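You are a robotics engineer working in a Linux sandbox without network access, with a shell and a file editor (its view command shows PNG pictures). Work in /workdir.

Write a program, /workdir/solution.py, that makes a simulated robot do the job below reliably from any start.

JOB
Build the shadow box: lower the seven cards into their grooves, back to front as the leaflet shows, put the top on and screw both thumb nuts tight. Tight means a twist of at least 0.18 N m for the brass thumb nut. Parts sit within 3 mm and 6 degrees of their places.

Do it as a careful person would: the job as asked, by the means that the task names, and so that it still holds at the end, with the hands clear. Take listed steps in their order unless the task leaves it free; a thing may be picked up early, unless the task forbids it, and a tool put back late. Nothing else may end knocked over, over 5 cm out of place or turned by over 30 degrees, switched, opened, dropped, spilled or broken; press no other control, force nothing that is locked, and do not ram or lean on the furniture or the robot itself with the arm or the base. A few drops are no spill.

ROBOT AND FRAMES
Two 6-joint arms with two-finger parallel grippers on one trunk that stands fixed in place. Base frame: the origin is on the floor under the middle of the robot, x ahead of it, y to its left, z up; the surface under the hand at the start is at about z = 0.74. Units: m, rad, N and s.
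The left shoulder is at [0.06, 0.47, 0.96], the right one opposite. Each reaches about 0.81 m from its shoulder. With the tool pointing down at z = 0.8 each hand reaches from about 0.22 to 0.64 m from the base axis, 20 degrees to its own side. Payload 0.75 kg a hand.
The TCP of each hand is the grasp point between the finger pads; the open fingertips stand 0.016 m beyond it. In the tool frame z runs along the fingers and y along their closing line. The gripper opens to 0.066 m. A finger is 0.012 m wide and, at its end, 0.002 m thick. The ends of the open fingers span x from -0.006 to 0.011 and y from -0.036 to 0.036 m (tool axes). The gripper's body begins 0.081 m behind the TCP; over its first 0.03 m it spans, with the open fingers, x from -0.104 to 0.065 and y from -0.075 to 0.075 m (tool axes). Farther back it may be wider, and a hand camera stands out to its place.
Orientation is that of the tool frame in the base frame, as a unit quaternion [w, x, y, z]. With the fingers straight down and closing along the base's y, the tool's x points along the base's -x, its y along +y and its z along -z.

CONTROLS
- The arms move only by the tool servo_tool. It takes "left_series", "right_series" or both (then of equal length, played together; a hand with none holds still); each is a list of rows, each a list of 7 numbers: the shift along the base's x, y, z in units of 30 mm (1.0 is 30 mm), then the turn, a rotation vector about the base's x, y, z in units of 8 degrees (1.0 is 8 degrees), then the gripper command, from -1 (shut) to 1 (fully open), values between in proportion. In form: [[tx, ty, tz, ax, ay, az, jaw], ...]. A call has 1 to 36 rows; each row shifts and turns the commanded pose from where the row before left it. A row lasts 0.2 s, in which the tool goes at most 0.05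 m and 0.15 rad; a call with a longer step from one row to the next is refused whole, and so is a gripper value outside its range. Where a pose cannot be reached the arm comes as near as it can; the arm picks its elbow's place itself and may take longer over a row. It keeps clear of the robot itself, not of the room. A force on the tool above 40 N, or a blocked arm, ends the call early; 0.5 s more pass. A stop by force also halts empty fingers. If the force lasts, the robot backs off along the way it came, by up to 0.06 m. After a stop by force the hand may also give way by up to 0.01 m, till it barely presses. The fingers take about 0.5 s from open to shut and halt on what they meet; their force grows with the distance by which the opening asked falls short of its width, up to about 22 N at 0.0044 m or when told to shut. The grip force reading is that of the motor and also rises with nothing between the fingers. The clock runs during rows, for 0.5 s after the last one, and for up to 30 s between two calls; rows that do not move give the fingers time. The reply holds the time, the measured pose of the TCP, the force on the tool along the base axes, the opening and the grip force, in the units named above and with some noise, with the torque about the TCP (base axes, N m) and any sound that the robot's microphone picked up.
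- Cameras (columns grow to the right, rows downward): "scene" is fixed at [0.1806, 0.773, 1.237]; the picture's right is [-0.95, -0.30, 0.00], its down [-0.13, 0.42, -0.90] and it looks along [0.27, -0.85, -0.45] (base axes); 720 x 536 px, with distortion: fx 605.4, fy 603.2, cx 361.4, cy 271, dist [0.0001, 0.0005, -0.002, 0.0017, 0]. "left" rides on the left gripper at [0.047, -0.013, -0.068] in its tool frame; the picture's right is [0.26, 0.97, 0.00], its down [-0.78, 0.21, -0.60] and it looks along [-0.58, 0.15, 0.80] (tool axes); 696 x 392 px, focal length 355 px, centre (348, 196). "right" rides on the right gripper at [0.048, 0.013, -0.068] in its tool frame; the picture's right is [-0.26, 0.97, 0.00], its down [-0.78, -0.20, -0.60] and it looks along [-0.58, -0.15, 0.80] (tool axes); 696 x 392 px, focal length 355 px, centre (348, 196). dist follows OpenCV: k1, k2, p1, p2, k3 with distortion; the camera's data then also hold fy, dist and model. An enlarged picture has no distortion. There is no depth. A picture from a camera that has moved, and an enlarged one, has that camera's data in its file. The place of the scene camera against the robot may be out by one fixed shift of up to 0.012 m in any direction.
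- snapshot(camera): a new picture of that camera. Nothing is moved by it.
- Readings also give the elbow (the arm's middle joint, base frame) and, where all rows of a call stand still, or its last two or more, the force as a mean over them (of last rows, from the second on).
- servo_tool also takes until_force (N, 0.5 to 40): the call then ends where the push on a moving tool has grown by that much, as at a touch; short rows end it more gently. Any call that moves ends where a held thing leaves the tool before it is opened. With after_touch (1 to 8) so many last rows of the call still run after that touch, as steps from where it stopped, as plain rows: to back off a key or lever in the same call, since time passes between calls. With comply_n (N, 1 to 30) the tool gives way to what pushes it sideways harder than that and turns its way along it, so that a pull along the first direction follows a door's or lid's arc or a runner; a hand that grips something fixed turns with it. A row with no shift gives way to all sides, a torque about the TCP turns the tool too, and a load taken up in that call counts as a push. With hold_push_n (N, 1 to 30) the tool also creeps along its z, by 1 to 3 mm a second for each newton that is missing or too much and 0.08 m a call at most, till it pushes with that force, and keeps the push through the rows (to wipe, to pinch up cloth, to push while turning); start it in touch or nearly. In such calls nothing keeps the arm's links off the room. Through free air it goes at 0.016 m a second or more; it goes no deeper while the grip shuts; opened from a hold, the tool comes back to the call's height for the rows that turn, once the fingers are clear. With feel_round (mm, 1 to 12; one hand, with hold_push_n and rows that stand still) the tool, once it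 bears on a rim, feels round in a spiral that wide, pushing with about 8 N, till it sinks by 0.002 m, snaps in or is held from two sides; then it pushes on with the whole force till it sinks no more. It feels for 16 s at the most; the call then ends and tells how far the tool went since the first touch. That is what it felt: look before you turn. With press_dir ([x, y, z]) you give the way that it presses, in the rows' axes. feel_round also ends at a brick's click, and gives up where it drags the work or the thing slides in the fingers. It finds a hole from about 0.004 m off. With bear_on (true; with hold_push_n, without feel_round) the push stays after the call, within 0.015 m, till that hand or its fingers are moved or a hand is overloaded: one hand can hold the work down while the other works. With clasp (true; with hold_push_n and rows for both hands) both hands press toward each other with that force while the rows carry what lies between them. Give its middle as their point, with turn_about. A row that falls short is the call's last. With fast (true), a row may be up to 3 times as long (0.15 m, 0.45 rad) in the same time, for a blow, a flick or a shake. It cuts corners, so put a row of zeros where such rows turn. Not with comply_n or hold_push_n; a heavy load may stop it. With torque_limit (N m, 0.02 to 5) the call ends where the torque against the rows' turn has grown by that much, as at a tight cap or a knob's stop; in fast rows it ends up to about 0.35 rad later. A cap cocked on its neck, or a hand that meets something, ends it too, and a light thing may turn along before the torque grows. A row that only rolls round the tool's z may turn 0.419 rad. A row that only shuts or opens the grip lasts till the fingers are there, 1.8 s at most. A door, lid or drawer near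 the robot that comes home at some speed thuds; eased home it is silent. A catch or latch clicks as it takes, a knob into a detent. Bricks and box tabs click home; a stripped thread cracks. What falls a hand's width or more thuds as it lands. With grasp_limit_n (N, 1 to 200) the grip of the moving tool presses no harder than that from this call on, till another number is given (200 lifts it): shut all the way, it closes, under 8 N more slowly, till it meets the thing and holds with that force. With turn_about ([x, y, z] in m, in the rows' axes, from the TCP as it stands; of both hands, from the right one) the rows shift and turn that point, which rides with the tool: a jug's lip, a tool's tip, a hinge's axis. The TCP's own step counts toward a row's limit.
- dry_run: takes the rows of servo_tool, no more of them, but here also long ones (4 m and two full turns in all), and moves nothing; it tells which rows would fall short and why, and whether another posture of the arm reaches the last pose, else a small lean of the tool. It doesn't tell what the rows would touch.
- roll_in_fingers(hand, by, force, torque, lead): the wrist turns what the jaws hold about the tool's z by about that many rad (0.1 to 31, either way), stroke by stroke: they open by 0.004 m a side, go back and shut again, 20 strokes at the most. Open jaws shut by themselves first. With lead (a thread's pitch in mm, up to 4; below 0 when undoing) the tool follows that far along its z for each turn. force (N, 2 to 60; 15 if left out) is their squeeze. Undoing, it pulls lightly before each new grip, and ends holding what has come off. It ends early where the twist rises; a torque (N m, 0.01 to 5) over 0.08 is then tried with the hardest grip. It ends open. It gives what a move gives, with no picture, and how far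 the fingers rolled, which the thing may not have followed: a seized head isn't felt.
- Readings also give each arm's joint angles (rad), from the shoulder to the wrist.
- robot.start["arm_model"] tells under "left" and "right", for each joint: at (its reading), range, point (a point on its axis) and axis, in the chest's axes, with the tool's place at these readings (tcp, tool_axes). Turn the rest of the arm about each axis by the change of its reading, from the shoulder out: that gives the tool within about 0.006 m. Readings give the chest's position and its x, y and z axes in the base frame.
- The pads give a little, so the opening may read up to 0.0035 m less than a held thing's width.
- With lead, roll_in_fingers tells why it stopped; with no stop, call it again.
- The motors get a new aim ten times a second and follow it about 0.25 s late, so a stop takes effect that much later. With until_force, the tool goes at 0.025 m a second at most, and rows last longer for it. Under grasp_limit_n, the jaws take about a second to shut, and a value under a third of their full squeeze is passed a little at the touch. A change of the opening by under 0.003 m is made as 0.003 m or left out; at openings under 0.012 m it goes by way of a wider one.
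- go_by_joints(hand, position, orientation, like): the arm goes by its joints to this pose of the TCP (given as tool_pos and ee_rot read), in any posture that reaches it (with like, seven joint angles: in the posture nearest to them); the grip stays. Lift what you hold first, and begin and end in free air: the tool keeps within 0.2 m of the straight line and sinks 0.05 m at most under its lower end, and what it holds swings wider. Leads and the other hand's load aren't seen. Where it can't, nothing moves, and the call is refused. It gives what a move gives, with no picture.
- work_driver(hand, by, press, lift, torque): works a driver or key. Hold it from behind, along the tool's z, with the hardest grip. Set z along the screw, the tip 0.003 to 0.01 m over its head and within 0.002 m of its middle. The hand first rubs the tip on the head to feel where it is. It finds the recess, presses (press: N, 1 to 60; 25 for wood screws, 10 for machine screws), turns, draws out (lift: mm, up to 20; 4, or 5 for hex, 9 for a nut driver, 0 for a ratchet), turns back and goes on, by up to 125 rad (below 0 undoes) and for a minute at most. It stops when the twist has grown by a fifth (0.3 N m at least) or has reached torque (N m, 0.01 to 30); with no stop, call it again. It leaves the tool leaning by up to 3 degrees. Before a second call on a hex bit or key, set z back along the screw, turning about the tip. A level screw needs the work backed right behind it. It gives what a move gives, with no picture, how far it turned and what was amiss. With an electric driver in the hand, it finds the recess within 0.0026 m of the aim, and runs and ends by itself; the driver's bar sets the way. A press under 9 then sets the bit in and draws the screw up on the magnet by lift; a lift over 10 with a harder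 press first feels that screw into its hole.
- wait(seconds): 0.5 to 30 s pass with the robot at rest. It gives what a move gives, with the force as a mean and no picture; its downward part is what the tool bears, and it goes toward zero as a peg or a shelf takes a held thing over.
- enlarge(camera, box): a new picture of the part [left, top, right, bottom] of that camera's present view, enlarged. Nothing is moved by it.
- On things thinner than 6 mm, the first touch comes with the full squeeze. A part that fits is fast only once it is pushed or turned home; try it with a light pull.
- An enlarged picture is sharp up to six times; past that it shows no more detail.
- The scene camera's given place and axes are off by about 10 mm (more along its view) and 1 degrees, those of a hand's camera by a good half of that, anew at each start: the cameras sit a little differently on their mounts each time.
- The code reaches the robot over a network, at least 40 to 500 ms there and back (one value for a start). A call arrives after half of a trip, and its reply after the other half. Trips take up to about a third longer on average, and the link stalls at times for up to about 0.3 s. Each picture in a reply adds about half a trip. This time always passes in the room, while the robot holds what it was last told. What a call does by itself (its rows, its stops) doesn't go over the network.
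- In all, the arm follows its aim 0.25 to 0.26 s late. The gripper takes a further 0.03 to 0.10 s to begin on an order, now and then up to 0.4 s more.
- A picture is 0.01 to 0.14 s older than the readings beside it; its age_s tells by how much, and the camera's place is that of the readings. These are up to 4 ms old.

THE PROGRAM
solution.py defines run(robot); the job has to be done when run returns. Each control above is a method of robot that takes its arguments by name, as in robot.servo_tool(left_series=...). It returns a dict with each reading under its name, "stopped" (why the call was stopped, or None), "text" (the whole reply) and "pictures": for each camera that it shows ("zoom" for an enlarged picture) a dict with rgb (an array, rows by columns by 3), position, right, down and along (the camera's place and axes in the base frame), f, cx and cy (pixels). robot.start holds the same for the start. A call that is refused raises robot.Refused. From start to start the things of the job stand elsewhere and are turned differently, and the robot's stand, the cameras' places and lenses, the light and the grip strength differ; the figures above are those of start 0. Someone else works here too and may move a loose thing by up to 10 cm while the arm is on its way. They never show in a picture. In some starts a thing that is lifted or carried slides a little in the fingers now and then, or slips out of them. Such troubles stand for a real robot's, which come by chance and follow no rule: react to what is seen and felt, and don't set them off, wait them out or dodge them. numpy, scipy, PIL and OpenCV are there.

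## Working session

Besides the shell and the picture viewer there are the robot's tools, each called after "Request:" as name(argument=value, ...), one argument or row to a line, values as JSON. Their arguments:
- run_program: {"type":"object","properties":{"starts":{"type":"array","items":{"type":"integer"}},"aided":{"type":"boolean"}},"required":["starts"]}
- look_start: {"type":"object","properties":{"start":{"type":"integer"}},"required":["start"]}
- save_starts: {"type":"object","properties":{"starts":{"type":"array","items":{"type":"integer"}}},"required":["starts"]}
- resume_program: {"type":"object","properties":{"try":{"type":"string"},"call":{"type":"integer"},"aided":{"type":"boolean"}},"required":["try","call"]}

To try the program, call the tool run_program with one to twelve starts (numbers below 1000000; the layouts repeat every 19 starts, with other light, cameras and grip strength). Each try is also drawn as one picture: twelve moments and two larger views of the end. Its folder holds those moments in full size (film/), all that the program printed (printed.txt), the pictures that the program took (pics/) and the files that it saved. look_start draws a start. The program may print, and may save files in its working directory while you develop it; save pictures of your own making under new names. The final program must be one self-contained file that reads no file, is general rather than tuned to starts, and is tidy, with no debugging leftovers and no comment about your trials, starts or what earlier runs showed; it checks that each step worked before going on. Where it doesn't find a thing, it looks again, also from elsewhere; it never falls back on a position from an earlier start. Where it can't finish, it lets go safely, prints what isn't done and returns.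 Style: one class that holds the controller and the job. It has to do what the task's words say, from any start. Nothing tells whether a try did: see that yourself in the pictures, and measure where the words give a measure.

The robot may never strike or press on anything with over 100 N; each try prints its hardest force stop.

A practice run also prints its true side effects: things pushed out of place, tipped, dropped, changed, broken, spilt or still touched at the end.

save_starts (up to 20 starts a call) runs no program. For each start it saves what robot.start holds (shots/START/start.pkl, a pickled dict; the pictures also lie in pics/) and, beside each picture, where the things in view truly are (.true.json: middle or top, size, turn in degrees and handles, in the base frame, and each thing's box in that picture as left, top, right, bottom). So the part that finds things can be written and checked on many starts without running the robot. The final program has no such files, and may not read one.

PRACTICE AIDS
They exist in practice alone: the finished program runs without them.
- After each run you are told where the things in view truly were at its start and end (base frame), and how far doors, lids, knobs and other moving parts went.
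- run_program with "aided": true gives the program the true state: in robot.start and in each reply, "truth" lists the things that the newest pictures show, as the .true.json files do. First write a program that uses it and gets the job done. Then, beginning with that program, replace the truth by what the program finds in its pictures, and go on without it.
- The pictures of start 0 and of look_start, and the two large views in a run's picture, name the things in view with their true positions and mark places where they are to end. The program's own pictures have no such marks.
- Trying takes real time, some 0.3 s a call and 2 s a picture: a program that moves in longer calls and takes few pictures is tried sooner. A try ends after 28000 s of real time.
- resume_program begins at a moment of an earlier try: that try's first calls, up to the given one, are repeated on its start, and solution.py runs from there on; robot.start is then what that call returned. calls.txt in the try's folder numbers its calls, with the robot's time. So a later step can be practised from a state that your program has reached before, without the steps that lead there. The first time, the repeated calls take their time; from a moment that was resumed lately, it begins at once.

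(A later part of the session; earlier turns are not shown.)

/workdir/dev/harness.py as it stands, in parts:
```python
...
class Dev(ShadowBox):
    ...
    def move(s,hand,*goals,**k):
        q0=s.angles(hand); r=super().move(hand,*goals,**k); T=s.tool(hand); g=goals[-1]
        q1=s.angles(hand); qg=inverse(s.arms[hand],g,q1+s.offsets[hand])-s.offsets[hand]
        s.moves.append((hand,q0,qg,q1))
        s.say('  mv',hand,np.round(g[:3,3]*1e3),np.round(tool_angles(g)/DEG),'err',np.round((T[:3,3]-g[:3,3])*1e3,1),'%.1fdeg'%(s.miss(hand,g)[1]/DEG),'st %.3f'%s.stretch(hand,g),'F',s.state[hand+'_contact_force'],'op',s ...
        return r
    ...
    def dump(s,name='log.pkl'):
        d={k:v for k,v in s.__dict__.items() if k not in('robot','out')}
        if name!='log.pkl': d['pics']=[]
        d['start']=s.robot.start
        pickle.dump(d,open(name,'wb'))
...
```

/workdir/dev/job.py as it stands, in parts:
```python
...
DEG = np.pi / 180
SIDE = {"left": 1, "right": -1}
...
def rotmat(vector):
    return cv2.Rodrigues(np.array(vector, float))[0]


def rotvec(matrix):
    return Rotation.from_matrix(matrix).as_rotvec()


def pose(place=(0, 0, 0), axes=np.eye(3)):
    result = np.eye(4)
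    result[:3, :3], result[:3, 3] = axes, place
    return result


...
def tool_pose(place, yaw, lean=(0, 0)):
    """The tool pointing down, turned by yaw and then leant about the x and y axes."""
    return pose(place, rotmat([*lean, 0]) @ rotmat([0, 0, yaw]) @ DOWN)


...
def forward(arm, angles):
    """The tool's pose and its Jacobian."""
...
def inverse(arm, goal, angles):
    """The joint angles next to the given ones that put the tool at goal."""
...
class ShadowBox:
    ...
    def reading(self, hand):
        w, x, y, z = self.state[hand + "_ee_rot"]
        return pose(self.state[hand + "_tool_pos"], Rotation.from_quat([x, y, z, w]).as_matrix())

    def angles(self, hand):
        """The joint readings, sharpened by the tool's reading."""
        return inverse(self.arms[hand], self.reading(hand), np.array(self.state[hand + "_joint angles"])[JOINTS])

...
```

```bash
cd /workdir && cat src/e_robot.py src/f_find.py
```

```text
class ShadowBox:
    """The controller of both arms and the job."""

    def __init__(self, robot):
        self.robot = robot
        self.state = robot.start
        self.arms, self.mounts, self.eyes, self.offsets, self.jaws, self.whites = {}, {}, {}, {}, {}, {}
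        chest = pose(self.state["chest position"], Rotation.from_matrix(np.transpose(self.state["chest axes"])).as_matrix())
        for hand in SIDE:
            given = self.state["arm_model"][hand]
            axes = Rotation.from_matrix(np.transpose(given["tool_axes"])).as_matrix()
            self.arms[hand] = dict(zero=np.array(given["at"])[JOINTS], tool=chest @ pose(given["tcp"], axes),
                                   axes=unit(np.array(given["axis"])[JOINTS]) @ chest[:3, :3].T,
                                   points=apply(chest, np.array(given["point"])[JOINTS]))
            self.mounts[hand] = inv(self.reading(hand)) @ self.stated_camera(self.state["pictures"][hand])
            self.eyes[hand] = self.mounts[hand]
            self.offsets[hand] = np.zeros(6)
            self.jaws[hand] = OPEN
        self.stiction = {hand: 0.022 for hand in SIDE}
        self.floor = 0.745
        self.frame = None
        self.places = {}
        self.inserted = []

    # The arms

    def call(self, name, **arguments):
        reply = getattr(self.robot, name)(**arguments)
        if "left_tool_pos" in reply:
            self.state = reply
        return reply

    def reading(self, hand):
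        w, x, y, z = self.state[hand + "_ee_rot"]
        return pose(self.state[hand + "_tool_pos"], Rotation.from_quat([x, y, z, w]).as_matrix())

    def angles(self, hand):
        """The joint readings, sharpened by the tool's reading."""
        return inverse(self.arms[hand], self.reading(hand), np.array(self.state[hand + "_joint angles"])[JOINTS])

    def tool(self, hand):
        """Where the tool truly is."""
        return forward(self.arms[hand], self.angles(hand) + self.offsets[hand])[0]

    def stretch(self, hand, T):
        """The distance from the shoulder to the wrist with the tool at T."""
        arm = self.arms[hand]
        return norm(apply(T @ inv(arm["tool"]), arm["points"][4]) - arm["points"][1])

    def row(self, hand, step=np.zeros(6)):
        return [*(step[:3] / 0.03).tolist(), *(step[3:] / (8 * DEG)).tolist(), 2 * self.jaws[hand] / OPEN - 1]

    def move(self, hand, *goals, pace=0.03, jaw=None, **options):
        """Go straight through the goals; the shoulder's friction is overcome by leading it."""
        arm, offsets, stiction = self.arms[hand], self.offsets[hand], self.stiction[hand]
        if jaw is not None:
            self.jaws[hand] = jaw
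        path = [self.tool(hand)]
        for goal in goals:
            path += between(path[-1], goal, pace)
        angles, lead = self.angles(hand), 0.0
        aims = [angles]
        for T in path[1:] + path[-1:]:
            before, angles = angles, inverse(arm, T, angles + offsets) - offsets
            lead = np.clip(lead + np.clip(20 * (angles[1] - before[1]), -stiction, stiction), -stiction, stiction)
            aims.append(angles + lead * np.eye(6)[1])
        aims = [forward(arm, aim)[0] for aim in aims + [angles]]
        rows = [self.row(hand, np.r_[b[:3, 3] - a[:3, 3], rotvec(b[:3, :3] @ a[:3, :3].T)]) for a, b in zip(aims, aims[1:])]
        for first in range(0, len(rows), 36):
            stopped = self.call("servo_tool", **{hand + "_series": rows[first:first + 36]}, **options)["stopped"]
            if stopped:
                return stopped
        return None

    def miss(self, hand, goal):
        """How far the tool is from the goal: the distance, and the angle."""
        error = untwist(inv(goal) @ self.tool(hand))
        return norm(error[:3]), norm(error[3:])

    def settle(self, hand, goal, within=1.2 * MM, tries=4):
        for _ in range(tries):
            distance, angle = self.miss(hand, goal)
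            if distance < within and angle < 8 * within:
                break
            self.move(hand, goal, pace=0.015)

    def grip(self, hand, opening, rows=3, **options):
        self.jaws[hand] = opening
        self.call("servo_tool", **{hand + "_series": [self.row(hand)] * rows}, **options)
        return self.state[hand + "_opening"]

    # The cameras

    @staticmethod
    def stated_camera(picture):
        axes = np.transpose([picture[key] for key in ("right", "down", "along")])
        return pose(picture["position"], Rotation.from_matrix(axes).as_matrix())

    def viewpoint(self, hand, target, azimuth, dip, distance):
        """The tool pose from which the hand's camera looks at the target."""
        eye = self.mounts[hand]
        along = np.array([np.cos(azimuth) * np.cos(dip), np.sin(azimuth) * np.cos(dip), -np.sin(dip)])
        across = np.array([-np.sin(azimuth), np.cos(azimuth), 0])
        own_along = eye[:3, 2]
        own_across = unit(np.array([0, 1, 0]) - own_along * own_along[1])
        axes = np.transpose([along, across, np.cross(along, across)]) @ [own_along, own_across, np.cross(own_along, own_across)]
        return pose(target - distance * along - axes @ eye[:3, 3], axes)

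    def look(self, hand, target=None, zoom=1):
        """A picture by the hand's camera, enlarged round the target if one is given."""
        if target is None:
            given = self.call("snapshot", camera=hand)["pictures"][hand]
            turned = np.eye(4)
        else:
            whole = self.robot.start["pictures"][hand]
            size = np.array(whole["rgb"].shape[1::-1])
            half = size / zoom / 2
            middle = project(whole, apply(inv(self.tool(hand) @ self.eyes[hand]), target))
            middle = np.clip(middle, half, size - half)
            box = [int(v) for v in np.round(np.r_[middle - half, middle + half])]
            given = self.call("enlarge", camera=hand, box=box)["pictures"]["zoom"]
            turned = pose(axes=(inv(self.reading(hand) @ self.mounts[hand]) @ self.stated_camera(given))[:3, :3])
        pic = {key: given[key] for key in ("rgb", "f", "cx", "cy")}
        pic.update(hand=hand, angles=self.angles(hand), opening=self.state[hand + "_opening"], turned=turned)
        return self.develop(pic)

    def develop(self, pic):
        hand = pic["hand"]
        fingers = finger_model(pic["opening"], whole=True)
        pic["clear"] = ~silhouette(pic, fingers, inv(self.eyes[hand] @ pic["turned"]), 3)
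        pic["tone"] = soften(pic["rgb"])
        if hand not in self.whites:
            colours = pic["tone"][pic["clear"]]
            bright = colours.max(1)
            grey = (bright > 0.6 * np.percentile(bright, 90)) & (np.ptp(colours, axis=1) < 0.2 * bright)
            self.whites[hand] = np.median(colours[grey] if grey.sum() > 100 else colours, axis=0)
        pic["white"] = self.whites[hand]
        return pic

    def camera(self, pic):
        hand = pic["hand"]
        return forward(self.arms[hand], pic["angles"] + self.offsets[hand])[0] @ self.eyes[hand] @ pic["turned"]

    def view(self, hand, target, azimuth, dip, distance, zoom=1):
        """Go and look at the target; the azimuth counts toward the other hand's side."""
        self.travel(hand, self.reachable(hand, self.viewpoint(hand, target, -SIDE[hand] * azimuth * DEG, dip * DEG, distance)))
        return self.look(hand, target if zoom > 1 else None, zoom)

    def reachable(self, hand, T):
        """T, drawn in toward the shoulder as far as needed."""
        inward = unit((self.arms[hand]["points"][1] - T[:3, 3]) * [1, 1, 0])
        while self.stretch(hand, T) > REACH and T[0, 3] > 0.1:
            T = pose(2 * MM * inward) @ T
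        return T

    def travel(self, hand, goal):
        self.move(hand, goal)
    # Finding things

    def find_eye(self, pic):
        """The camera's place on its hand, from the outlines of the open fingers."""
        hand = pic["hand"]
        bright = pic["rgb"].max(2, keepdims=True).repeat(3, 2)
        whole = variant(pic, clear=np.ones_like(pic["clear"]))
        fingers, spread = finger_model(pic["opening"]), [0.01] * 3 + [0.006] * 3
        guesses = [shift(x, y, z) @ inv(self.mounts[hand] @ pic["turned"]) for z in np.linspace(-0.016, 0.016, 9)
                   for x in np.linspace(-0.012, 0.012, 5) for y in np.linspace(-0.012, 0.012, 5)]
        T, _, _ = fit(variant(whole, tone=soften(np.clip(bright, 50, 125))), fingers, guesses, 21, spread,
                      slide=True, reaches=(10, 8, 5, 4))
        T, quality, _ = refine(variant(whole, tone=soften(bright)), fingers, T, spread, reaches=(3, 2))
        return quality, inv(pic["turned"] @ T)

    def on_plane(self, pic, pixel, height):
        """The point at that height over the tray's floor that the pixel shows."""
        camera = self.camera(pic)
        ray = camera[:3, :3] @ [pixel[0] - pic["cx"], pixel[1] - pic["cy"], pic["f"]]
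        return camera[:3, 3] + ray * (self.floor + height - camera[2, 3]) / min(ray[2], -1e-6)

    def patches(self, pic, height, least):
        """Where the picture's paint lies on the table in patches of at least that area, largest first."""
        joined = cv2.morphologyEx(np.uint8(pic["paint"] > 0.5), cv2.MORPH_CLOSE, np.ones((5, 5)))
        _, _, stats, middles = cv2.connectedComponentsWithStats(joined)
        found = []
        for area, pixel in zip(stats[1:, cv2.CC_STAT_AREA], middles[1:]):
            if area > 20:
                point = self.on_plane(pic, pixel, height)
                area *= (norm(point - self.camera(pic)[:3, 3]) / pic["f"]) ** 2
                if area > least and 0.15 < point[0] < 0.78 and abs(point[1]) < 0.65:
                    found.append((area, point - [0, 0, height]))
        return [point for _, point in sorted(found, key=lambda item: -item[0])[:4]]

    def fit_standing(self, pic, shape, guesses, within, spread, blockers=()):
        """Fit a thing that stands at the guesses' height, up to within from them. Returns its pose and the quality."""
        camera = self.camera(pic)
        back = inv(camera)
        middle = (shape["a"].max(0) + shape["a"].min(0)) / 2
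        for radius in (within, 0.006):
            radius *= pic["f"] / norm(apply(back @ guesses[0], middle))
            T, quality, _ = fit(pic, shape, [back @ guess for guess in guesses], min(radius, 150), spread, blockers)
            if T is None:
                return None, 0
            found = camera @ T
            height = guesses[0][2, 3] + middle[2] - self.floor
            guesses = [level(self.on_plane(pic, project(pic, apply(T, middle)), height) - middle, yaw_of(found))]
        return found, quality * self.share_in_view(pic, shape, T)

    @staticmethod
    def share_in_view(pic, shape, T):
        wide = variant(pic, cx=pic["cx"] + 500, cy=pic["cy"] + 500, clear=np.pad(np.ones_like(pic["clear"]), 500, "edge"))
        return len(edge_points(pic, shape, T, 6, False)[0]) / max(len(edge_points(wide, shape, T, 6, False)[0]), 1)

    def spot_frame(self, pic):
        """The frame's pose in the camera's frame and the quality, with nothing known of its place."""
        best = (None, 0)
        for point in self.patches(painted(pic, "oak"), 0.05, 0.005):
            guesses = []
            for yaw in np.arange(-30, 31, 10) * DEG:
                T = inv(self.camera(pic)) @ level(point, yaw)
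                middle = apply(T, [0, 0, 0.05])
                guesses += [pose(middle * farther, rotmat(unit(middle) * roll * DEG)) @ T
                            for roll in (-4, 0, 4) for farther in np.linspace(-0.12, 0.12, 7)]
            T, quality, _ = fit(pic, FRAME, guesses, 0.08 * pic["f"], [0.02] * 3 + [0.1] * 3)
            if quality > best[1] and self.share_in_view(pic, FRAME, T) > 0.6:
                best = (T, quality)
        return best

    def sight_frame(self, pic, blockers=()):
        """The frame's pose in the camera's frame and the quality, sought first where it was last seen."""
        expected = inv(self.camera(pic)) @ self.frame
        blockers = list(blockers) + [(CARD, expected @ shift(GROOVES[colour], 0, GROOVE_FOOT)) for colour in self.inserted]
        middle = apply(expected, [0, 0, 0.05])
        for radius, changes in ((0.03, [(0, 0)]), (0.08, [(f, r) for f in np.linspace(-0.06, 0.06, 7) for r in (-3, 0, 3)])):
            guesses = [pose(middle * farther, rotmat(unit(middle) * roll * DEG)) @ expected for farther, roll in changes]
            T, quality, _ = fit(pic, FRAME, guesses, radius * pic["f"], [0.02] * 3 + [0.1] * 3, blockers)
            if quality > 0.6:
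                break
        return (T, quality) if quality > 0.5 else self.spot_frame(pic)

    def spot_card(self, pic, colour):
        pic = painted(pic, colour)
        spread = [0.01, 0.01, 0.002, 0.005, 0.02, 0.05]
        found = [self.fit_standing(pic, CARD, [level(point, yaw) for yaw in np.arange(-12, 13, 6) * DEG], 0.05, spread)
                 for point in self.patches(pic, 0.04, 0.0005)]
        return max(found, key=lambda item: item[1], default=(None, 0))

    def calibrate(self, sightings):
        """Fit the joint offsets, the cameras' places and the frame's pose to all sightings of the frame."""
        corners = np.array([[x, y, z] for x in (-0.039, 0.039) for y in (-0.074, 0.074) for z in (0, WALL_TOP)])
        first = self.camera(sightings[0][0]) @ sightings[0][1]
        start = np.r_[first[:2, 3], self.floor, yaw_of(first), np.zeros(24)]
        spread = np.r_[1, 1, 0.005, 1, ([0.012, 0.007, 0.012, 0.035, 0.035, 0.045] + [0.0005] * 3 + [0.003] * 3) * 2]
        eyes = dict(self.eyes)

        def adopt(values):
            self.frame, self.floor = level(values[:3], values[3]), values[2]
            for hand, own in zip(SIDE, values[4:].reshape(2, 12)):
                self.offsets[hand], self.eyes[hand] = own[:6], eyes[hand] @ twist(own[6:])

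        def misses(values):
            adopt(values)
            apart = [(project(pic, apply(inv(self.camera(pic)) @ self.frame, corners)) - project(pic, apply(T, corners))) / pic["f"]
                     for pic, T in sightings]
            return np.r_[np.ravel(apart) / 0.002, (values - start) / spread]

        result = least_squares(misses, start, x_scale=0.01, loss="soft_l1")
        adopt(result.x)
        return norm(result.fun[:-len(start)].reshape(len(sightings), -1), axis=1) / 4

    def survey(self):
        """Look over the table, find the frame and calibrate the arms on it."""
        pics = []
        for aside, azimuth, dip in ((0.26, 0, 55), (0.0, 30, 50)):
            pics += [self.view(hand, np.array([0.47, -0.02 + SIDE[hand] * aside, 0.77]), azimuth, dip, 0.38) for hand in SIDE]
        for hand in SIDE:
            quality, self.eyes[hand] = max((self.find_eye(pic) for pic in pics if pic["hand"] == hand), key=lambda item: item[0])
            self.note("eye", hand, quality)
        pics = [self.develop(pic) for pic in pics]
        sightings = []
        for pic in pics[2:]:
            T, quality = self.spot_frame(pic)
            self.note("frame", quality)
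            if quality > 0.5:
                sightings.append((pic, T))
        self.calibrate(sightings)
        for hand in SIDE:
            for azimuth, dip, distance in ((10, 40, 0.28), (65, 30, 0.28)):
                pic = self.view(hand, apply(self.frame, [0, 0, 0.055]), azimuth, dip, distance, 1.3)
                T, quality = self.sight_frame(pic)
                self.note("frame", quality)
                if quality > 0.5:
                    sightings.append((pic, T))
                pics.append(pic)
        self.note("calibrated", self.calibrate(sightings), self.frame[:3, 3] / MM, yaw_of(self.frame) / DEG)
        for colour in CARDS:
            self.places[colour], quality = max((self.spot_card(pic, colour) for pic in pics[:4]), key=lambda item: item[1])
            self.note(colour, quality, self.places[colour][:3, 3] / MM, rotvec(self.places[colour][:3, :3]) / DEG)
        for hand in SIDE:
            own = [colour for colour in CARDS if SIDE[hand] * (self.places[colour] - self.frame)[1, 3] > 0]
            middle = np.mean([self.places[colour][:3, 3] for colour in own], axis=0) + [0, 0, 0.05]
            pic = self.view(hand, middle, 8, 52, 0.33)
            for colour in own:
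                self.places[colour], quality = self.spot_card(pic, colour)
                self.note(colour, quality, self.places[colour][:3, 3] / MM, rotvec(self.places[colour][:3, :3]) / DEG)

    def note(self, *words):
        pass
```

```bash
cd /workdir && cat src/h_cards.py dev/harness.py dev/tools.py dev/build.py dev/ba.py dev/mont.py
```

```text
    # The cards

    @staticmethod
    def pinch(hand, point, yaw, lean):
        """The tool pose that closes along the x axis of that yaw on the point, leaning toward its own side."""
        axes = rotmat([0, 0, yaw]) @ tool_pose((0, 0, 0), SIDE[hand] * 90 * DEG, (-SIDE[hand] * lean, 0))[:3, :3]
        return pose(point - axes @ FINGERTIP, axes)

    def least_lean(self, hand, points, yaw):
        for lean in np.arange(24, 47, 2) * DEG:
            if all(self.stretch(hand, self.pinch(hand, point, yaw, lean)) < REACH for point in points):
                break
        return lean

    def watch(self, hand, height=0.115):
        """Bring the hand to where it sees the frame and what is held over it."""
        self.travel(hand, self.viewpoint(hand, apply(self.frame, [0, 0, height]), -SIDE[hand] * 65 * DEG, 28 * DEG, 0.28))

    def see_with_frame(self, hand, blockers=()):
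        """A picture by the other hand, with the frame's pose and the working fingers' pose in its camera."""
        watcher = OTHER[hand]
        pic = self.look(watcher, apply(self.frame, [0, 0, 0.125]), 1.2)
        back = inv(self.camera(pic))
        fingers = finger_model(self.state[hand + "_opening"], whole=True)
        pic["clear"] = pic["clear"] & ~silhouette(pic, fingers, back @ self.tool(hand), 3)
        T, quality = self.sight_frame(pic, [(shape, back @ place) for shape, place in blockers])
        self.note("frame", quality, None if T is None else untwist(inv(self.frame) @ inv(back) @ T) * [1e3, 1e3, 1e3, 57, 57, 57])
        if quality < 0.5:
            raise Trouble("the frame is not in sight")
        return pic, T

    def take_card(self, hand, colour):
        """Lift the card out of its holder. Returns its pose in the tool's frame."""
        depth = 8 * MM
        card = self.places[colour]
        over_groove = apply(self.frame, [GROOVES[colour], 0, STUD_TOP + CARD_HEIGHT])
        lean = self.least_lean(hand, [apply(card, [0, 0, CARD_HEIGHT + 0.02]), over_groove], yaw_of(card))
        top = apply(card, [0, 0, CARD_HEIGHT])
        self.travel(hand, self.reachable(hand, self.pinch(hand, top + [0, 0, 0.06], yaw_of(card), lean)))
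        self.move(hand, self.reachable(hand, self.pinch(hand, top + [0, 0, 0.04], yaw_of(card), lean)))
        pic = painted(self.look(hand), colour)
        guesses = [level(card[:3, 3], yaw_of(card) + turn) for turn in np.arange(-12, 13, 3) * DEG]
        seen, quality = self.fit_standing(pic, CARD, guesses, 0.015, [0.01, 0.01, 0.001, 0.003, 0.02, 0.05])
        self.note(colour, quality, (apply(seen, [0, 0, CARD_HEIGHT]) - top) / MM, rotvec(seen[:3, :3]) / DEG)
        card = level(card[:3, 3], yaw_of(seen)) @ shift(-apply(inv(seen), top)[0])
        grip = self.pinch(hand, apply(card, [0, 0, CARD_HEIGHT - depth]), yaw_of(card), lean)
        self.move(hand, shift(z=0.02) @ grip, jaw=0.024)
        self.settle(hand, shift(z=0.02) @ grip, 2.5 * MM)
        self.move(hand, grip, pace=0.012)
        self.settle(hand, grip, 1.5 * MM)
        self.grip(hand, 0, 1)
        held = inv(self.tool(hand)) @ card
        self.move(hand, shift(z=0.025) @ self.tool(hand), pace=0.012)
        return held

    def measure_card(self, hand, colour, held):
        """Where the held card is: in the frame's axes, and in the tool's. Also the frame's pose."""
        expected = self.tool(hand) @ held
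        pic, frame = self.see_with_frame(hand, [(CARD, expected)])
        camera = self.camera(pic)
        pic, spread = painted(pic, colour), [0.01] * 3 + [0.1] * 3
        grip = shift(z=CARD_HEIGHT)
        slid = [shift(y=y) @ grip @ twist([0, 0, 0, roll * DEG, 0, 0]) @ inv(grip) for y in np.linspace(-0.02, 0.02, 7) for roll in range(-16, 17, 4)]
        for changes in ([np.eye(4)], slid):
            T, quality, _ = fit(pic, CARD, [inv(camera) @ expected @ c for c in changes], 0.05 * pic["f"], spread, [(FRAME, frame)])
            if quality > 0.8:
                break
        in_frame = inv(frame) @ T
        self.note(colour, quality, untwist(shift(-GROOVES[colour]) @ in_frame) * [1e3, 1e3, 1e3, 57, 57, 57],
                  "moved", untwist(inv(expected) @ camera @ T) * [1e3, 1e3, 1e3, 57, 57, 57])
        if quality < 0.6:
            raise Trouble("the card is not in sight")
        self.frame = camera @ frame
        return in_frame, inv(self.tool(hand)) @ camera @ T

    def insert_card(self, colour):
        hand = "left" if self.places[colour][1, 3] > self.frame[1, 3] else "right"
        self.watch(OTHER[hand])
        held = self.take_card(hand, colour)

        def holding_at(height):
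            return self.frame @ shift(GROOVES[colour], 0, height) @ inv(held)

        high = holding_at(STUD_TOP + 0.012)
        self.move(hand, self.reachable(hand, shift(z=high[2, 3] - self.tool(hand)[2, 3]) @ self.tool(hand)))
        self.move(hand, high)
        _, held = self.measure_card(hand, colour, held)
        self.settle(hand, holding_at(STUD_TOP + 0.004), 2.5 * MM)
        for _ in range(4):
            self.move(hand, holding_at(WALL_TOP + 0.005), pace=0.012)
            in_frame, held = self.measure_card(hand, colour, held)
            corners = apply(in_frame, [[0, 0.059, 0], [0, -0.059, 0]])
            if np.abs(corners[:, 0] - GROOVES[colour]).max() < 1.2 * MM and abs(in_frame[1, 3]) < 2 * MM:
                break
        self.move(hand, holding_at(WALL_TOP - 0.02), pace=0.008)
        _, held = self.measure_card(hand, colour, held)
        self.move(hand, holding_at(GROOVE_FOOT + 0.012), pace=0.012)
        self.settle(hand, holding_at(GROOVE_FOOT + 0.012), 2.5 * MM)
        self.measure_card(hand, colour, held)
        self.grip(hand, 0.014, 2)
        self.move(hand, self.reachable(hand, shift(z=0.05) @ self.tool(hand)), pace=0.02)
        self.inserted.append(colour)
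        self.jaws[hand] = OPEN
import sys,pickle,time,traceback,numpy as np
sys.path.insert(0,'/workdir/dev')
import job
from job import *
np.set_printoptions(precision=2,suppress=True,linewidth=200)
class Dev(ShadowBox):
    def __init__(s,robot):
        s.ncall=0; s.pics=[]; s.out=open('log.txt','w'); s.t0=time.time(); s.tag=''; s.moves=[]
        super().__init__(robot)
    def say(s,*a):
        print('%3d %5.1f'%(s.ncall,s.state['time_s']),*a,file=s.out,flush=True)
    def note(s,*a): s.say(*[round(float(x),3) if isinstance(x,(float,np.floating)) else x for x in a])
    def call(s,name,**k):
        r=super().call(name,**k); s.ncall+=1
        if name not in('servo_tool','snapshot','enlarge','wait') or r['stopped']:
            s.say('  ',name,'STOP' if r['stopped'] else '',r['stopped'],[l for l in r['text'].split('\n') if not l.startswith(('left_','right_','chest','time_s','truth','left joints','right joints'))])
        return r
    def move(s,hand,*goals,**k):
        q0=s.angles(hand); r=super().move(hand,*goals,**k); T=s.tool(hand); g=goals[-1]
        q1=s.angles(hand); qg=inverse(s.arms[hand],g,q1+s.offsets[hand])-s.offsets[hand]
        s.moves.append((hand,q0,qg,q1))
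        s.say('  mv',hand,np.round(g[:3,3]*1e3),np.round(tool_angles(g)/DEG),'err',np.round((T[:3,3]-g[:3,3])*1e3,1),'%.1fdeg'%(s.miss(hand,g)[1]/DEG),'st %.3f'%s.stretch(hand,g),'F',s.state[hand+'_contact_force'],'op',s.state[hand+'_opening'])
        return r
    def look(s,hand,*a,**k):
        p=super().look(hand,*a,**k)
        s.pics.append({**{k:p[k] for k in ('f','cx','cy','hand','angles','opening','turned')},'png':cv2.imencode('.png',p['rgb'])[1],'tag':s.tag,'call':s.ncall,'truth':s.state.get('truth'),'both':{h:(s.angles(h),s.state[h+'_opening']) for h in SIDE}})
        return p
    def dump(s,name='log.pkl'):
        d={k:v for k,v in s.__dict__.items() if k not in('robot','out')}
        if name!='log.pkl': d['pics']=[]
        d['start']=s.robot.start
        pickle.dump(d,open(name,'wb'))
def restore(f):
    d=pickle.load(open(f,'rb')); s=Dev.__new__(Dev); s.__dict__.update(d); s.out=sys.stdout
    s.robot=type('R',(),{'start':d['start']})
    for p in s.pics: p['rgb']=cv2.imdecode(p['png'],1)
    return s
import sys; sys.path.insert(0,'/workdir/dev')
from harness import *
import glob
from PIL import Image
def draw(pic,items,k=1,step=3):
    im=cv2.resize(pic['rgb'],None,fx=k,fy=k,interpolation=cv2.INTER_CUBIC)
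    p={**pic,'clear':np.ones(pic['rgb'].shape[:2],bool),'tone':pic['rgb']}
    for (m,T),col in zip(items,[(0,255,0),(255,0,255),(0,255,255),(255,0,0)]*4):
        if T is None: continue
        _,px,_=edge_points(p,m,T,step/k)
        for u in (px+0.5)*k-0.5: im[int(round(u[1])),int(round(u[0]))]=col
    return im
def save(ims,cols=2,out='/workdir/pics/a.png',scale=1):
    h=max(i.shape[0] for i in ims); w=max(i.shape[1] for i in ims)
    W=np.zeros((h*((len(ims)+cols-1)//cols),w*min(cols,len(ims)),3),np.uint8)
    for k,i in enumerate(ims):
        if i.ndim==2: i=np.repeat(i[...,None],3,2)
        W[h*(k//cols):h*(k//cols)+i.shape[0],w*(k%cols):w*(k%cols)+i.shape[1]]=i
    if scale!=1: W=cv2.resize(W,None,fx=scale,fy=scale,interpolation=cv2.INTER_AREA)
    Image.fromarray(W).save(out)
def truth(s,name):
    for T in [p['truth'] for p in s.pics[::-1]]+[s.start.get('truth')]:
        f=[t for t in T or [] if name in t['name']]
        if f: return f
    return []
def sil(pic,m,T):
    mask=np.zeros(pic['rgb'].shape[:2],np.uint8)
    for V in m['hulls']:
        C=apply(T,V)
        cv2.fillConvexPoly(mask,cv2.convexHull(np.int32(project(pic,C)*8)),1,shift=3)
    return mask
import glob
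src='\n\n'.join(open(f).read() for f in sorted(glob.glob('/workdir/src/[a-z]_*.py')))
import re
src=re.sub(r'\n{3,}(    (?:def |# |@))',r'\n\n\1',src)
open('/workdir/dev/job.py','w').write(src)
import sys; sys.path.insert(0,'/workdir/dev')
from tools import *
def adjust(make,P,obs,sig=1.0,fixed=(),its=4,spread=[.02]*3+[.1]*3,wid=1.6):
    """obs: list of [pic,T,extra]; make(P,extra)->model"""
    keys=[k for k in P if k not in fixed]; P=dict(P); P0=dict(P)
    for it in range(its):
        A=np.eye(len(keys))/sig**2; b=-A@np.array([P[k]-P0[k] for k in keys]); Q=[]; cache={}
        for o in obs:
            pic,T,ex=o
            if ex not in cache: cache[ex]=(make(P,ex),[make({**P,k:P[k]+.01},ex) for k in keys])
            m,ms=cache[ex]
            T,g,_=refine(pic,m,T,spread,reaches=(3,2)); o[1]=T; Q.append(g)
            X,px,n=edge_points(pic,m,T,4)
            if len(X)<10: continue
            d=m['b']-m['a']; t=((X[:,None]-m['a'])*d).sum(2)/np.maximum((d*d).sum(1),1e-15)
            dist=norm(X[:,None]-m['a']-np.clip(t,0,1)[...,None]*d,axis=2); e=dist.argmin(1); t=t[np.arange(len(X)),e][:,None]
            off,st=nearby_edges(pic,px,n,3); w=np.minimum(st/.05,1)*np.maximum(1-(off/(wid*(2 if it<its/2 else 1)))**2,0)**2
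            i=np.arange(len(X)),w.argmax(1); r,w=np.where(w[i]>0,off[i],0),w[i]
            C=apply(T,X); z=C[:,2:]; g=pic['f']/z*np.c_[n,-(n*C[:,:2]/z).sum(1)]@T[:3,:3]
            Jp=np.c_[g,np.cross(X,g)]; Jk=np.array([((mm['a'][e]*(1-t)+mm['b'][e]*t-X)*g).sum(1)/.01 for mm in ms]).T
            Hp=Jp.T@(Jp*w[:,None])+np.diag(np.array(spread,float)**-2.); B=Jk.T@(Jp*w[:,None]); K=B@inv(Hp)
            A+=Jk.T@(Jk*w[:,None])-K@B.T; b+=Jk.T@(w*r)-K@(Jp.T@(w*r))
        for k,v in zip(keys,np.linalg.solve(A,b)): P[k]+=float(v)
        print('q %.3f'%np.mean(Q),{k:round(v,2) for k,v in P.items()} if it==its-1 else '')
    print('sd',{k:round(float(v),2) for k,v in zip(keys,np.sqrt(np.diag(inv(A))))})
    return P
import sys,glob
from PIL import Image,ImageDraw
def mont(fs,out,cols=3,w=600):
    ims=[Image.open(f).convert('RGB') for f in fs]
    h=max(int(i.height*w/i.width) for i in ims)
    W=Image.new('RGB',(w*min(cols,len(ims)),h*((len(ims)+cols-1)//cols)))
    for k,(i,f) in enumerate(zip(ims,fs)):
        i=i.resize((w,int(i.height*w/i.width)),Image.LANCZOS); ImageDraw.Draw(i).text((3,3),f.split('/')[-1],fill=(255,255,0)); W.paste(i,(w*(k%cols),h*(k//cols)))
    W.save(out)
if __name__=='__main__': mont(sys.argv[3:],'/workdir/pics/a.png',int(sys.argv[1]),int(sys.argv[2]))
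```

View /workdir/start0/pics/000_scene.png

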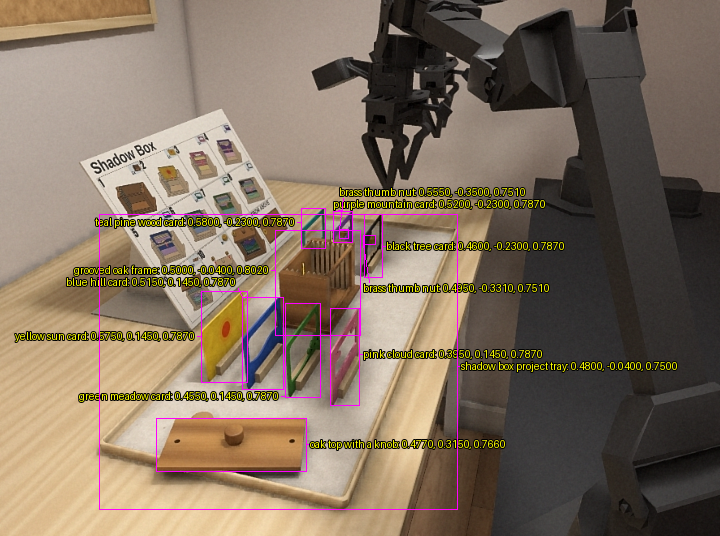

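```bash
cd /workdir && ls runs/ runs/016_start25 runs/016_start25/* | head -120; cat runs/016_start25/log.txt | tail -70; cat shots/25/pics/*scene*.true.json | head -c 4000
```

```text
runs/016_start25/calls.txt
runs/016_start25/film.png
runs/016_start25/log.pkl
runs/016_start25/log.txt
runs/016_start25/printed.txt
runs/016_start25/s0.pkl
runs/016_start25/solution.py

runs/:
002_start1
003_start7
004_start18
005_start18
006_start18
007_start7
008_start18
008_start6
008_start7
010_start18
010_start6
011_start7
012_start7
013_start1
013_start11
013_start14
014_start22
014_start25
014_start27
014_start28
014_start35
014_start36
015_start25
016_start25

runs/016_start25:
calls.txt
film
film.png
log.pkl
log.txt
pics
printed.txt
s0.pkl
solution.py

runs/016_start25/film:
00_0s.png
01_14s.png
02_30s.png
03_44s.png
04_54s.png
05_65s.png
06_84s.png
07_98s.png
08_112s.png
09_124s.png
10_139s.png
11_149s.png

runs/016_start25/pics:
000_left.json
000_left.png
000_right.json
000_right.png
000_scene.json
000_scene.png
002_left.json
002_left.png
004_right.json
004_right.png
007_left.json
007_left.png
009_right.json
009_right.png
012_zoom.json
012_zoom.png
014_zoom.json
014_zoom.png
017_zoom.json
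017_zoom.png
019_zoom.json
019_zoom.png
022_left.json
022_left.png
024_right.json
024_right.png
030_left.json
030_left.png
043_zoom.json
043_zoom.png
051_zoom.json
051_zoom.png
053_zoom.json
053_zoom.png
055_zoom.json
055_zoom.png
058_zoom.json
058_zoom.png
065_left.json
065_left.png
074_zoom.json
074_zoom.png
076_zoom.json
076_zoom.png
078_zoom.json
078_zoom.png
080_zoom.json
080_zoom.png
083_zoom.json
083_zoom.png
087_zoom.json
087_zoom.png
096_right.json
096_right.png
105_zoom.json
105_zoom.png
110_zoom.json
110_zoom.png
112_zoom.json
112_zoom.png
 37  61.5   mv left [425.  19. 959.] [ 90. -24.   0.] err [-2.   0.4 -2.1] 0.3deg st 0.550 F [-1.8, 1.5, -0.9] op 0.0013
 38  62.7   mv left [425.  19. 959.] [ 90. -24.   0.] err [-0.7  1.7 -4. ] 0.7deg st 0.550 F [-9.2, 7.4, -5.2] op 0.0013
 39  63.9   mv left [425.  19. 959.] [ 90. -24.   0.] err [ 0.7  0.5 -1.2] 0.3deg st 0.550 F [-8.6, 7.1, -5.0] op 0.0013
 40  65.3   mv left [425.  19. 936.] [ 90. -24.   0.] err [-0.4 -1.6  5.6] 0.7deg st 0.543 F [-1.7, 1.0, -1.2] op 0.0013
 41  65.3 frame 0.683 [ 0.08  0.1   0.05  0.03  0.02 -0.02]
 41  65.3 yellow 0.954 [ -0.35  -3.42 101.44  -0.84  -0.25  -0.01] moved [-0.27 -0.66 -0.66 -0.13  0.04 -0.15]
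 42  66.9   mv left [425.  19. 937.] [ 90. -24.   0.] err [-1.   0.2 -0.5] 0.2deg st 0.544 F [-0.6, 1.2, -0.6] op 0.0013
 43  66.9 frame 0.684 [-0.02 -0.03  0.03  0.01 -0.   -0.01]
 43  66.9 yellow 0.931 [-0.82  0.34 95.86 -0.06 -0.17 -0.12] moved [ 0.03  0.09 -0.04 -0.05 -0.09  0.01]
 44  69.1   mv left [425.  19. 912.] [ 90. -24.   0.] err [ 1.2 -1.5  0.5] 0.0deg st 0.537 F [0.9, -0.2, -1.1] op 0.0013
 45  69.1 frame 0.683 [ 0.62 -1.7  -0.15  0.01 -0.02 -0.57]
 45  69.1 yellow 0.907 [ 0.71  0.22 71.39  0.2  -0.14  0.44] moved [ 0.08 -0.22 -0.61  0.24 -0.18 -0.15]
 46  71.5   mv left [426.  17. 860.] [ 89. -24.   0.] err [0.1 1.7 0.9] 0.3deg st 0.529 F [-2.3, 2.1, -0.9] op 0.0013
 47  71.5 frame 0.678 [-0.21  0.52  0.31 -0.03 -0.01  0.13]
 47  71.5 yellow 0.92 [ 1.54  2.79 16.33 -0.64  2.09 -0.77] moved [ 1.28  1.72 -2.64 -0.64  2.05 -0.34]
 49  74.9   mv left [426.  19. 910.] [ 89. -24.   1.] err [ 0.1  0.2 -6.7] 0.8deg st 0.538 F [-3.3, 3.2, -2.5] op 0.0142
 50  76.1   mv right [ 325. -148.  956.] [72. 27. -4.] err [ 1.1 -0.1  1. ] 0.4deg st 0.384 F [3.4, 3.1, 1.3] op 0.066
 51  79.0   mv left [292. 206. 904.] [ 90. -24.   0.] err [ 1.  -2.8 18. ] 1.5deg st 0.322 F [0.5, -2.1, 1.4] op 0.066
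 52  80.4   mv left [292. 206. 884.] [ 90. -24.   0.] err [-0.   0.1 -2.9] 0.6deg st 0.314 F [3.3, -2.0, 0.2] op 0.066
 53  80.4 pink 0.659 [ 1.9  -1.11 -0.16] [-0.47 -0.18 -0.24]
 54  82.0   mv left [294. 206. 856.] [ 90. -24.   0.] err [-0.1 -0.  -0.9] 0.5deg st 0.307 F [7.2, -3.8, 0.0] op 0.0241
 55  83.4   mv left [294. 206. 836.] [ 90. -24.   0.] err [-0.7  1.2  0.6] 0.3deg st 0.303 F [4.1, -4.5, -2.0] op 0.0241
 57  86.2   mv left [293. 207. 862.] [ 89. -24.   0.] err [-1.9  1.1 -0.2] 0.2deg st 0.308 F [-2.0, -0.3, -1.2] op 0.0013
 58  88.0   mv left [291. 209. 965.] [ 89. -24.   0.] err [ 1.4  1.  -3.8] 0.4deg st 0.349 F [-4.8, 1.7, -5.1] op 0.0013
 59  90.7   mv left [416.  22. 965.] [ 89. -24.   1.] err [ 2.8 -1.  -6.1] 0.5deg st 0.545 F [-8.4, 9.2, -4.3] op 0.0013
 60  90.7 frame 0.7 [ 0.15  0.17 -0.53  0.01  0.05  0.04]
 60  90.7 pink 0.933 [ -0.17  -2.3  119.57  -0.21   0.64  -0.68] moved [-2.5  -1.77 -1.82 -0.6   0.57 -0.44]
 61  92.4   mv left [417.  23. 936.] [ 89. -23.  -0.] err [ 0.4  0.7 -1.2] 0.3deg st 0.536 F [9.7, -8.9, 2.2] op 0.0013
 62  92.4 frame 0.684 [-0.13  0.02  0.22  0.02 -0.01 -0.  ]
 62  92.4 pink 0.891 [ 1.24  2.54 93.17  0.37 -0.16  0.38] moved [ 1.08  1.74 -1.77  0.33 -0.4   0.21]
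 63  94.0   mv left [417.  22. 938.] [ 89. -24.   0.] err [-2.1  0.5 -3.3] 0.5deg st 0.538 F [1.4, -0.3, -0.9] op 0.0013
 64  94.0 frame 0.691 [-0.04 -0.03 -0.01 -0.   -0.05  0.02]
 64  94.0 pink 0.895 [-2.18  1.31 92.87  0.63  0.03  0.06] moved [-0.23  0.09 -0.19  0.17 -0.05 -0.01]
 65  95.6   mv left [417.  22. 938.] [ 89. -24.   0.] err [-0.8 -1.3  1.5] 0.2deg st 0.537 F [3.8, -4.4, 1.1] op 0.0013
 66  95.6 frame 0.69 [ 0.01 -0.02 -0.02 -0.    0.02 -0.02]
 66  95.6 pink 0.914 [-0.59 -1.37 98.06 -0.12  0.04  0.02] moved [ 0.37  0.12  0.16 -0.01 -0.01  0.09]
 67  97.7   mv left [417.  22. 913.] [ 89. -24.   0.] err [ 2.2 -0.9  6.8] 0.7deg st 0.530 F [3.0, -2.8, 2.3] op 0.0013
 68  97.7 frame 0.675 [ 0.66 -0.86 -0.   -0.04 -0.   -0.37]
 68  97.7 pink 0.856 [ 1.36 -0.37 77.91 -0.36  0.13  0.04] moved [-0.87  0.39 -0.43  0.09  0.55 -0.03]
 69 100.2   mv left [417.  20. 860.] [ 89. -24.   0.] err [-1.3  2.2 -2.5] 0.3deg st 0.520 F [9.5, -8.9, 0.0] op 0.0013
 70 101.4   mv left [417.  20. 860.] [ 89. -24.   0.] err [-3.3  3.  -1.9] 0.5deg st 0.520 F [-8.3, 7.3, -2.4] op 0.0013
 71 102.6   mv left [417.  20. 860.] [ 89. -24.   0.] err [-0.4 -0.2 -0.1] 0.3deg st 0.520 F [-7.5, 8.0, -1.8] op 0.0013
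 72 102.6 frame 0.661 [-1.85  0.09  0.07  0.05  0.05 -0.16]
 72 102.6 pink 0.745 [-0.    2.61 20.66  0.02  0.49  0.1 ] moved [-1.13  2.83  2.41  0.1   0.37  0.12]
 74 105.7   mv left [418.  20. 911.] [ 89. -24.   0.] err [ 1.8 -1.1 -4.8] 0.5deg st 0.531 F [-4.1, 3.5, -2.8] op 0.0142
 75 111.7   mv left [322. 167. 955.] [-72. -26.  -4.] err [ 1.8 -3.4 13.2] 3.0deg st 0.370 F [1.4, -2.8, 0.7] op 0.0657
 76 117.8   mv right [ 419. -189.  904.] [-91.  24.  -0.] err [-4.8 -0.7 -4.4] 3.2deg st 0.429 F [-2.8, -1.0, -2.4] op 0.066
 77 119.0   mv right [ 419. -189.  884.] [-91.  24.  -0.] err [3.7 0.4 3.5] 0.6deg st 0.424 F [6.8, 3.5, 1.0] op 0.066
 78 119.0 purple 0.628 [0.97 2.4  0.09] [-0.01  0.53 -0.33]
 79 120.8   mv right [ 420. -189.  856.] [-90.  24.  -0.] err [-0.9 -1.  -0.2] 0.2deg st 0.419 F [1.3, 1.5, -0.8] op 0.0241
 80 122.3   mv right [ 420. -189.  836.] [-90.  24.  -0.] err [ 0.2 -1.  -1.4] 0.2deg st 0.416 F [4.5, 1.3, 0.1] op 0.0241
 81 123.5   mv right [ 420. -189.  836.] [-90.  24.  -0.] err [-0.6  0.8 -0.3] 0.2deg st 0.416 F [1.9, 0.4, -2.5] op 0.0241
 83 126.2   mv right [ 420. -188.  860.] [-91.  24.  -0.] err [-1.8 -0.8 -1.5] 0.5deg st 0.420 F [-6.0, -1.6, -2.3] op 0.0013
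 84 128.0   mv right [ 418. -189.  964.] [-90.  24.   0.] err [ 2.6  2.1 -0.4] 0.4deg st 0.451 F [-4.9, -2.7, -4.3] op 0.0013
 85 130.4   mv right [405.   0. 964.] [-91.  24.  -0.] err [ 2.3 -0.7 -2.8] 0.6deg st 0.552 F [-2.9, -2.4, -2.2] op 0.0013
 86 130.4 frame 0.711 [-0.34  0.23  0.63  0.14 -0.02 -0.16]
 86 130.4 purple 0.908 [  2.78  -0.71 122.34  -0.72  -0.1    0.38] moved [-0.22  0.64 -1.1  -0.09  0.09  0.11]
 87 132.0   mv right [405.  -1. 957.] [-92.  24.  -1.] err [ 0.8  2.  -1.7] 0.2deg st 0.548 F [5.5, 6.6, 1.2] op 0.0013
 88 133.2   mv right [405.  -1. 957.] [-92.  24.  -1.] err [-0.8  1.1 -1.5] 0.2deg st 0.548 F [6.9, 8.7, 1.6] op 0.0013
 89 134.7   mv right [405.  -1. 935.] [-92.  24.  -1.] err [-0.1 -1.6  2.8] 0.2deg st 0.541 F [4.3, 4.0, 1.1] op 0.0013
 90 134.7 frame 0.704 [ 0.02 -0.03  0.14 -0.01  0.   -0.  ]
 90 134.7 purple 0.954 [-0.29 -0.64 99.21  0.77  0.04  0.09] moved [-0.47  0.7   0.09  0.64  0.19 -0.02]
 91 136.8   mv right [405.  -0. 910.] [-92.  23.  -1.] err [-1.4 -0.9  2.3] 0.4deg st 0.536 F [7.7, 7.4, 1.9] op 0.0013
 92 136.8 frame 0.706 [-0.02 -0.19  0.01  0.02  0.02 -0.07]
 92 136.8 purple 0.876 [-0.6   0.2  74.2   0.19 -0.57  0.2 ] moved [ 0.51  0.26  0.4  -0.18 -0.38  0.06]
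 93 139.2   mv right [405.  -1. 856.] [-92.  24.  -0.] err [-0.2 -0.  -1.8] 0.2deg st 0.525 F [-1.5, -0.6, -1.6] op 0.0013
 94 139.2 frame 0.698 [-0.4  -0.51 -0.11 -0.02 -0.   -0.06]
 94 139.2 purple 0.829 [-0.81  0.3  16.5   0.31  0.37  0.55] moved [-0.89 -0.   -0.23  0.39  0.33  0.36]
 96 142.4   mv right [405.  -1. 905.] [-92.  24.  -0.] err [-1.3 -3.1 -3.3] 0.4deg st 0.535 F [-5.9, -6.3, -3.2] op 0.0142
 97 148.5   mv right [ 323. -149.  956.] [72. 27. -4.] err [ 3.2  4.  10.2] 3.3deg st 0.382 F [6.4, 5.0, 3.1] op 0.066
{"time_s": 0.0, "things": [{"name": "black tree card", "centre": [0.36, -0.18, 0.787], "size": [0.118, 0.002, 0.084], "yaw": -90.0, "tilt": 0, "foot_top_z": [0.745, 0.829], "box": [404, 354, 491, 446]}, {"name": "green meadow card", "centre": [0.355, 0.195, 0.787], "size": [0.118, 0.002, 0.084], "yaw": -90.0, "tilt": 0, "foot_top_z": [0.745, 0.829], "box": [197, 209, 262, 288]}, {"name": "teal pine wood card", "centre": [0.48, -0.18, 0.787], "size": [0.118, 0.002, 0.084], "yaw": -90.0, "tilt": 0, "foot_top_z": [0.745, 0.829], "box": [461, 294, 548, 381]}, {"name": "blue hill card", "centre": [0.415, 0.195, 0.787], "size": [0.118, 0.002, 0.084], "yaw": -90.0, "tilt": 0, "foot_top_z": [0.745, 0.829], "box": [229, 187, 292, 261]}, {"name": "purple mountain card", "centre": [0.42, -0.18, 0.787], "size": [0.118, 0.002, 0.084], "yaw": -90.0, "tilt": 0, "foot_top_z": [0.745, 0.829], "box": [433, 323, 520, 413]}, {"name": "pink cloud card", "centre": [0.295, 0.195, 0.787], "size": [0.118, 0.002, 0.084], "yaw": -90.0, "tilt": 0, "foot_top_z": [0.745, 0.829], "box": [163, 232, 231, 314]}, {"name": "yellow sun card", "centre": [0.475, 0.195, 0.787], "size": [0.118, 0.002, 0.084], "yaw": -90.0, "tilt": 0, "foot_top_z": [0.745, 0.829], "box": [261, 170, 320, 239]},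 {"name": "oak top with a knob", "centre": [0.431, 0.401, 0.767], "size": [0.16, 0.087, 0.023], "yaw": 107.0, "tilt": 2, "foot_top_z": [0.753, 0.782], "box": [124, 140, 234, 205]}, {"name": "brass thumb nut", "centre": [0.455, -0.3, 0.751], "size": [0.026, 0.026, 0.013], "yaw": 90.0, "tilt": 0, "foot_top_z": [0.745, 0.758], "box": [556, 409, 579, 431]}, {"name": "brass thumb nut", "centre": [0.385, -0.3, 0.751], "size": [0.026, 0.026, 0.013], "yaw": 90.0, "tilt": 0, "foot_top_z": [0.745, 0.758], "box": [525, 448, 549, 472]}, {"name": "grooved oak frame", "centre": [0.399, 0.01, 0.802], "size": [0.164, 0.094, 0.115], "yaw": -90.0, "tilt": 0, "foot_top_z": [0.745, 0.86], "box": [283, 229, 416, 371]}, {"name": "shadow box project tray", "centre": [0.38, 0.01, 0.75], "size": [0.8, 0.31, 0.021], "yaw": -90.0, "tilt": 0, "foot_top_z": [0.74, 0.761], "box": [72, 141, 606, 543]}]}
```

```bash
cd /workdir && head -c 1500 runs/016_start25/calls.txt && cat > solution.py <<'EOF'
import sys; sys.path.insert(0,'/workdir/dev')
from harness import *
class X(Dev):
    def call(s,name,**k):
        r=super().call(name,**k)
        if name=='servo_tool':
            for h in SIDE:
                for row in k.get(h+'_series',[]):
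                    s.aim[h]=pose(s.aim[h][:3,3]+np.array(row[:3])*.03, rotmat(np.array(row[3:6])*8*DEG)@s.aim[h][:3,:3])
        return r
def run(robot):
    s=X(robot); s.aim={h:s.reading(h) for h in SIDE}; data=[]
    def rec(tag):
        for h in SIDE:
            q=s.angles(h); c=inverse(s.arms[h],s.aim[h],q)
            data.append((h,tag,q,c,np.r_[s.state[h+'_contact_force'],s.state[h+'_wrist_torque']],forward(s.arms[h],q)[1]))
    def jgo(dq,n,still=2):
        k={}
        for h in SIDE:
            c=inverse(s.arms[h],s.aim[h],s.angles(h))
            P=[forward(s.arms[h],c+dq*t)[0] for t in np.linspace(0,1,n+1)]
            k[h+'_series']=[s.row(h,np.r_[b[:3,3]-a[:3,3],rotvec(b[:3,:3]@a[:3,:3].T)]) for a,b in zip(P,P[1:])]+[s.row(h)]*still
        s.call('servo_tool',**k)
    for i,(p,yaw,lean) in enumerate([((.30,.22,.98),90,24),((.42,.2,1.0),90,24),((.45,.15,1.0),0,0),((.55,.2,1.0),90,40),((.3,.17,1.0),-72,26)]):
        for h in SIDE:
            g=tool_pose(np.array(p)*[1,SIDE[h],1],SIDE[h]*yaw*DEG,(-SIDE[h]*lean*DEG,0)); s.move(h,g)
        A=np.array([.012,.03,.02,.03,.03,.03])
        jgo(A,3); 
        for sg,n in ((-1,4),(1,4)):
            for k in range(n):
                jgo(sg*A*.5,2); rec((i,sg,k))
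        jgo(-2*A,2,0); rec((i,-2,0)); jgo(0*A,2,0); rec((i,-2,1));jgo(2*A,8,0); rec((i,2,0)); jgo(0*A,2,0); rec((i,2,1)); jgo(-A,2)
    pickle.dump(data,open('fr.pkl','wb'))
EOF
```

```text
1 2.2 s servo_tool
2 2.3 s snapshot
3 4.5 s servo_tool
4 4.6 s snapshot
5 6.9 s servo_tool
6 7.0 s snapshot
7 9.3 s servo_tool
8 9.4 s snapshot
9 13.8 s servo_tool
10 13.9 s enlarge
11 17.3 s servo_tool
12 17.4 s enlarge
13 19.8 s servo_tool
14 20.0 s enlarge
15 23.4 s servo_tool
16 23.5 s enlarge
17 29.8 s servo_tool
18 29.9 s snapshot
19 33.9 s servo_tool
20 34.0 s snapshot
21 37.8 s servo_tool
22 42.4 s servo_tool
23 43.6 s servo_tool
24 43.8 s snapshot
25 45.3 s servo_tool
26 46.6 s servo_tool
27 47.8 s servo_tool
28 49.2 s servo_tool
29 50.4 s servo_tool
30 51.7 s servo_tool
31 52.7 s servo_tool
32 54.3 s servo_tool
33 56.1 s servo_tool
34 58.6 s servo_tool
35 58.7 s enlarge
36 60.1 s servo_tool
37 61.5 s servo_tool
38 62.7 s servo_tool
39 63.9 s servo_tool
40 65.3 s servo_tool
41 65.4 s enlarge
42 66.9 s servo_tool
43 67.0 s enlarge
44 69.1 s servo_tool
45 69.2 s enlarge
46 71.5 s servo_tool
47 71.6 s enlarge
48 73.3 s servo_tool
49 74.9 s servo_tool
50 76.1 s servo_tool
51 79.0 s servo_tool
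52 80.4 s servo_tool
53 80.5 s snapshot
54 82.0 s servo_tool
55 83.4 s servo_tool
56 84.4 s servo_tool
57 86.2 s servo_tool
58 88.0 s servo_tool
59 90.7 s servo_tool
60 90.8 s enlarge
61 92.4 s servo_tool
62 92.6 s enlarge
63 94.0 s servo_tool
64 94.1 s enlarge
65 95.6 s servo_tool
66 95.7 s enlarge
67 97.7 s servo_tool
68 97.8 s enlarge
69 100.2 s servo_tool
70 101.4 s servo_tool
71 102.6 s servo_tool
72 102.8 s enlarge
73 104.1 s servo_tool
74 105.7 s servo_tool
75 111.7 s servo_t
```

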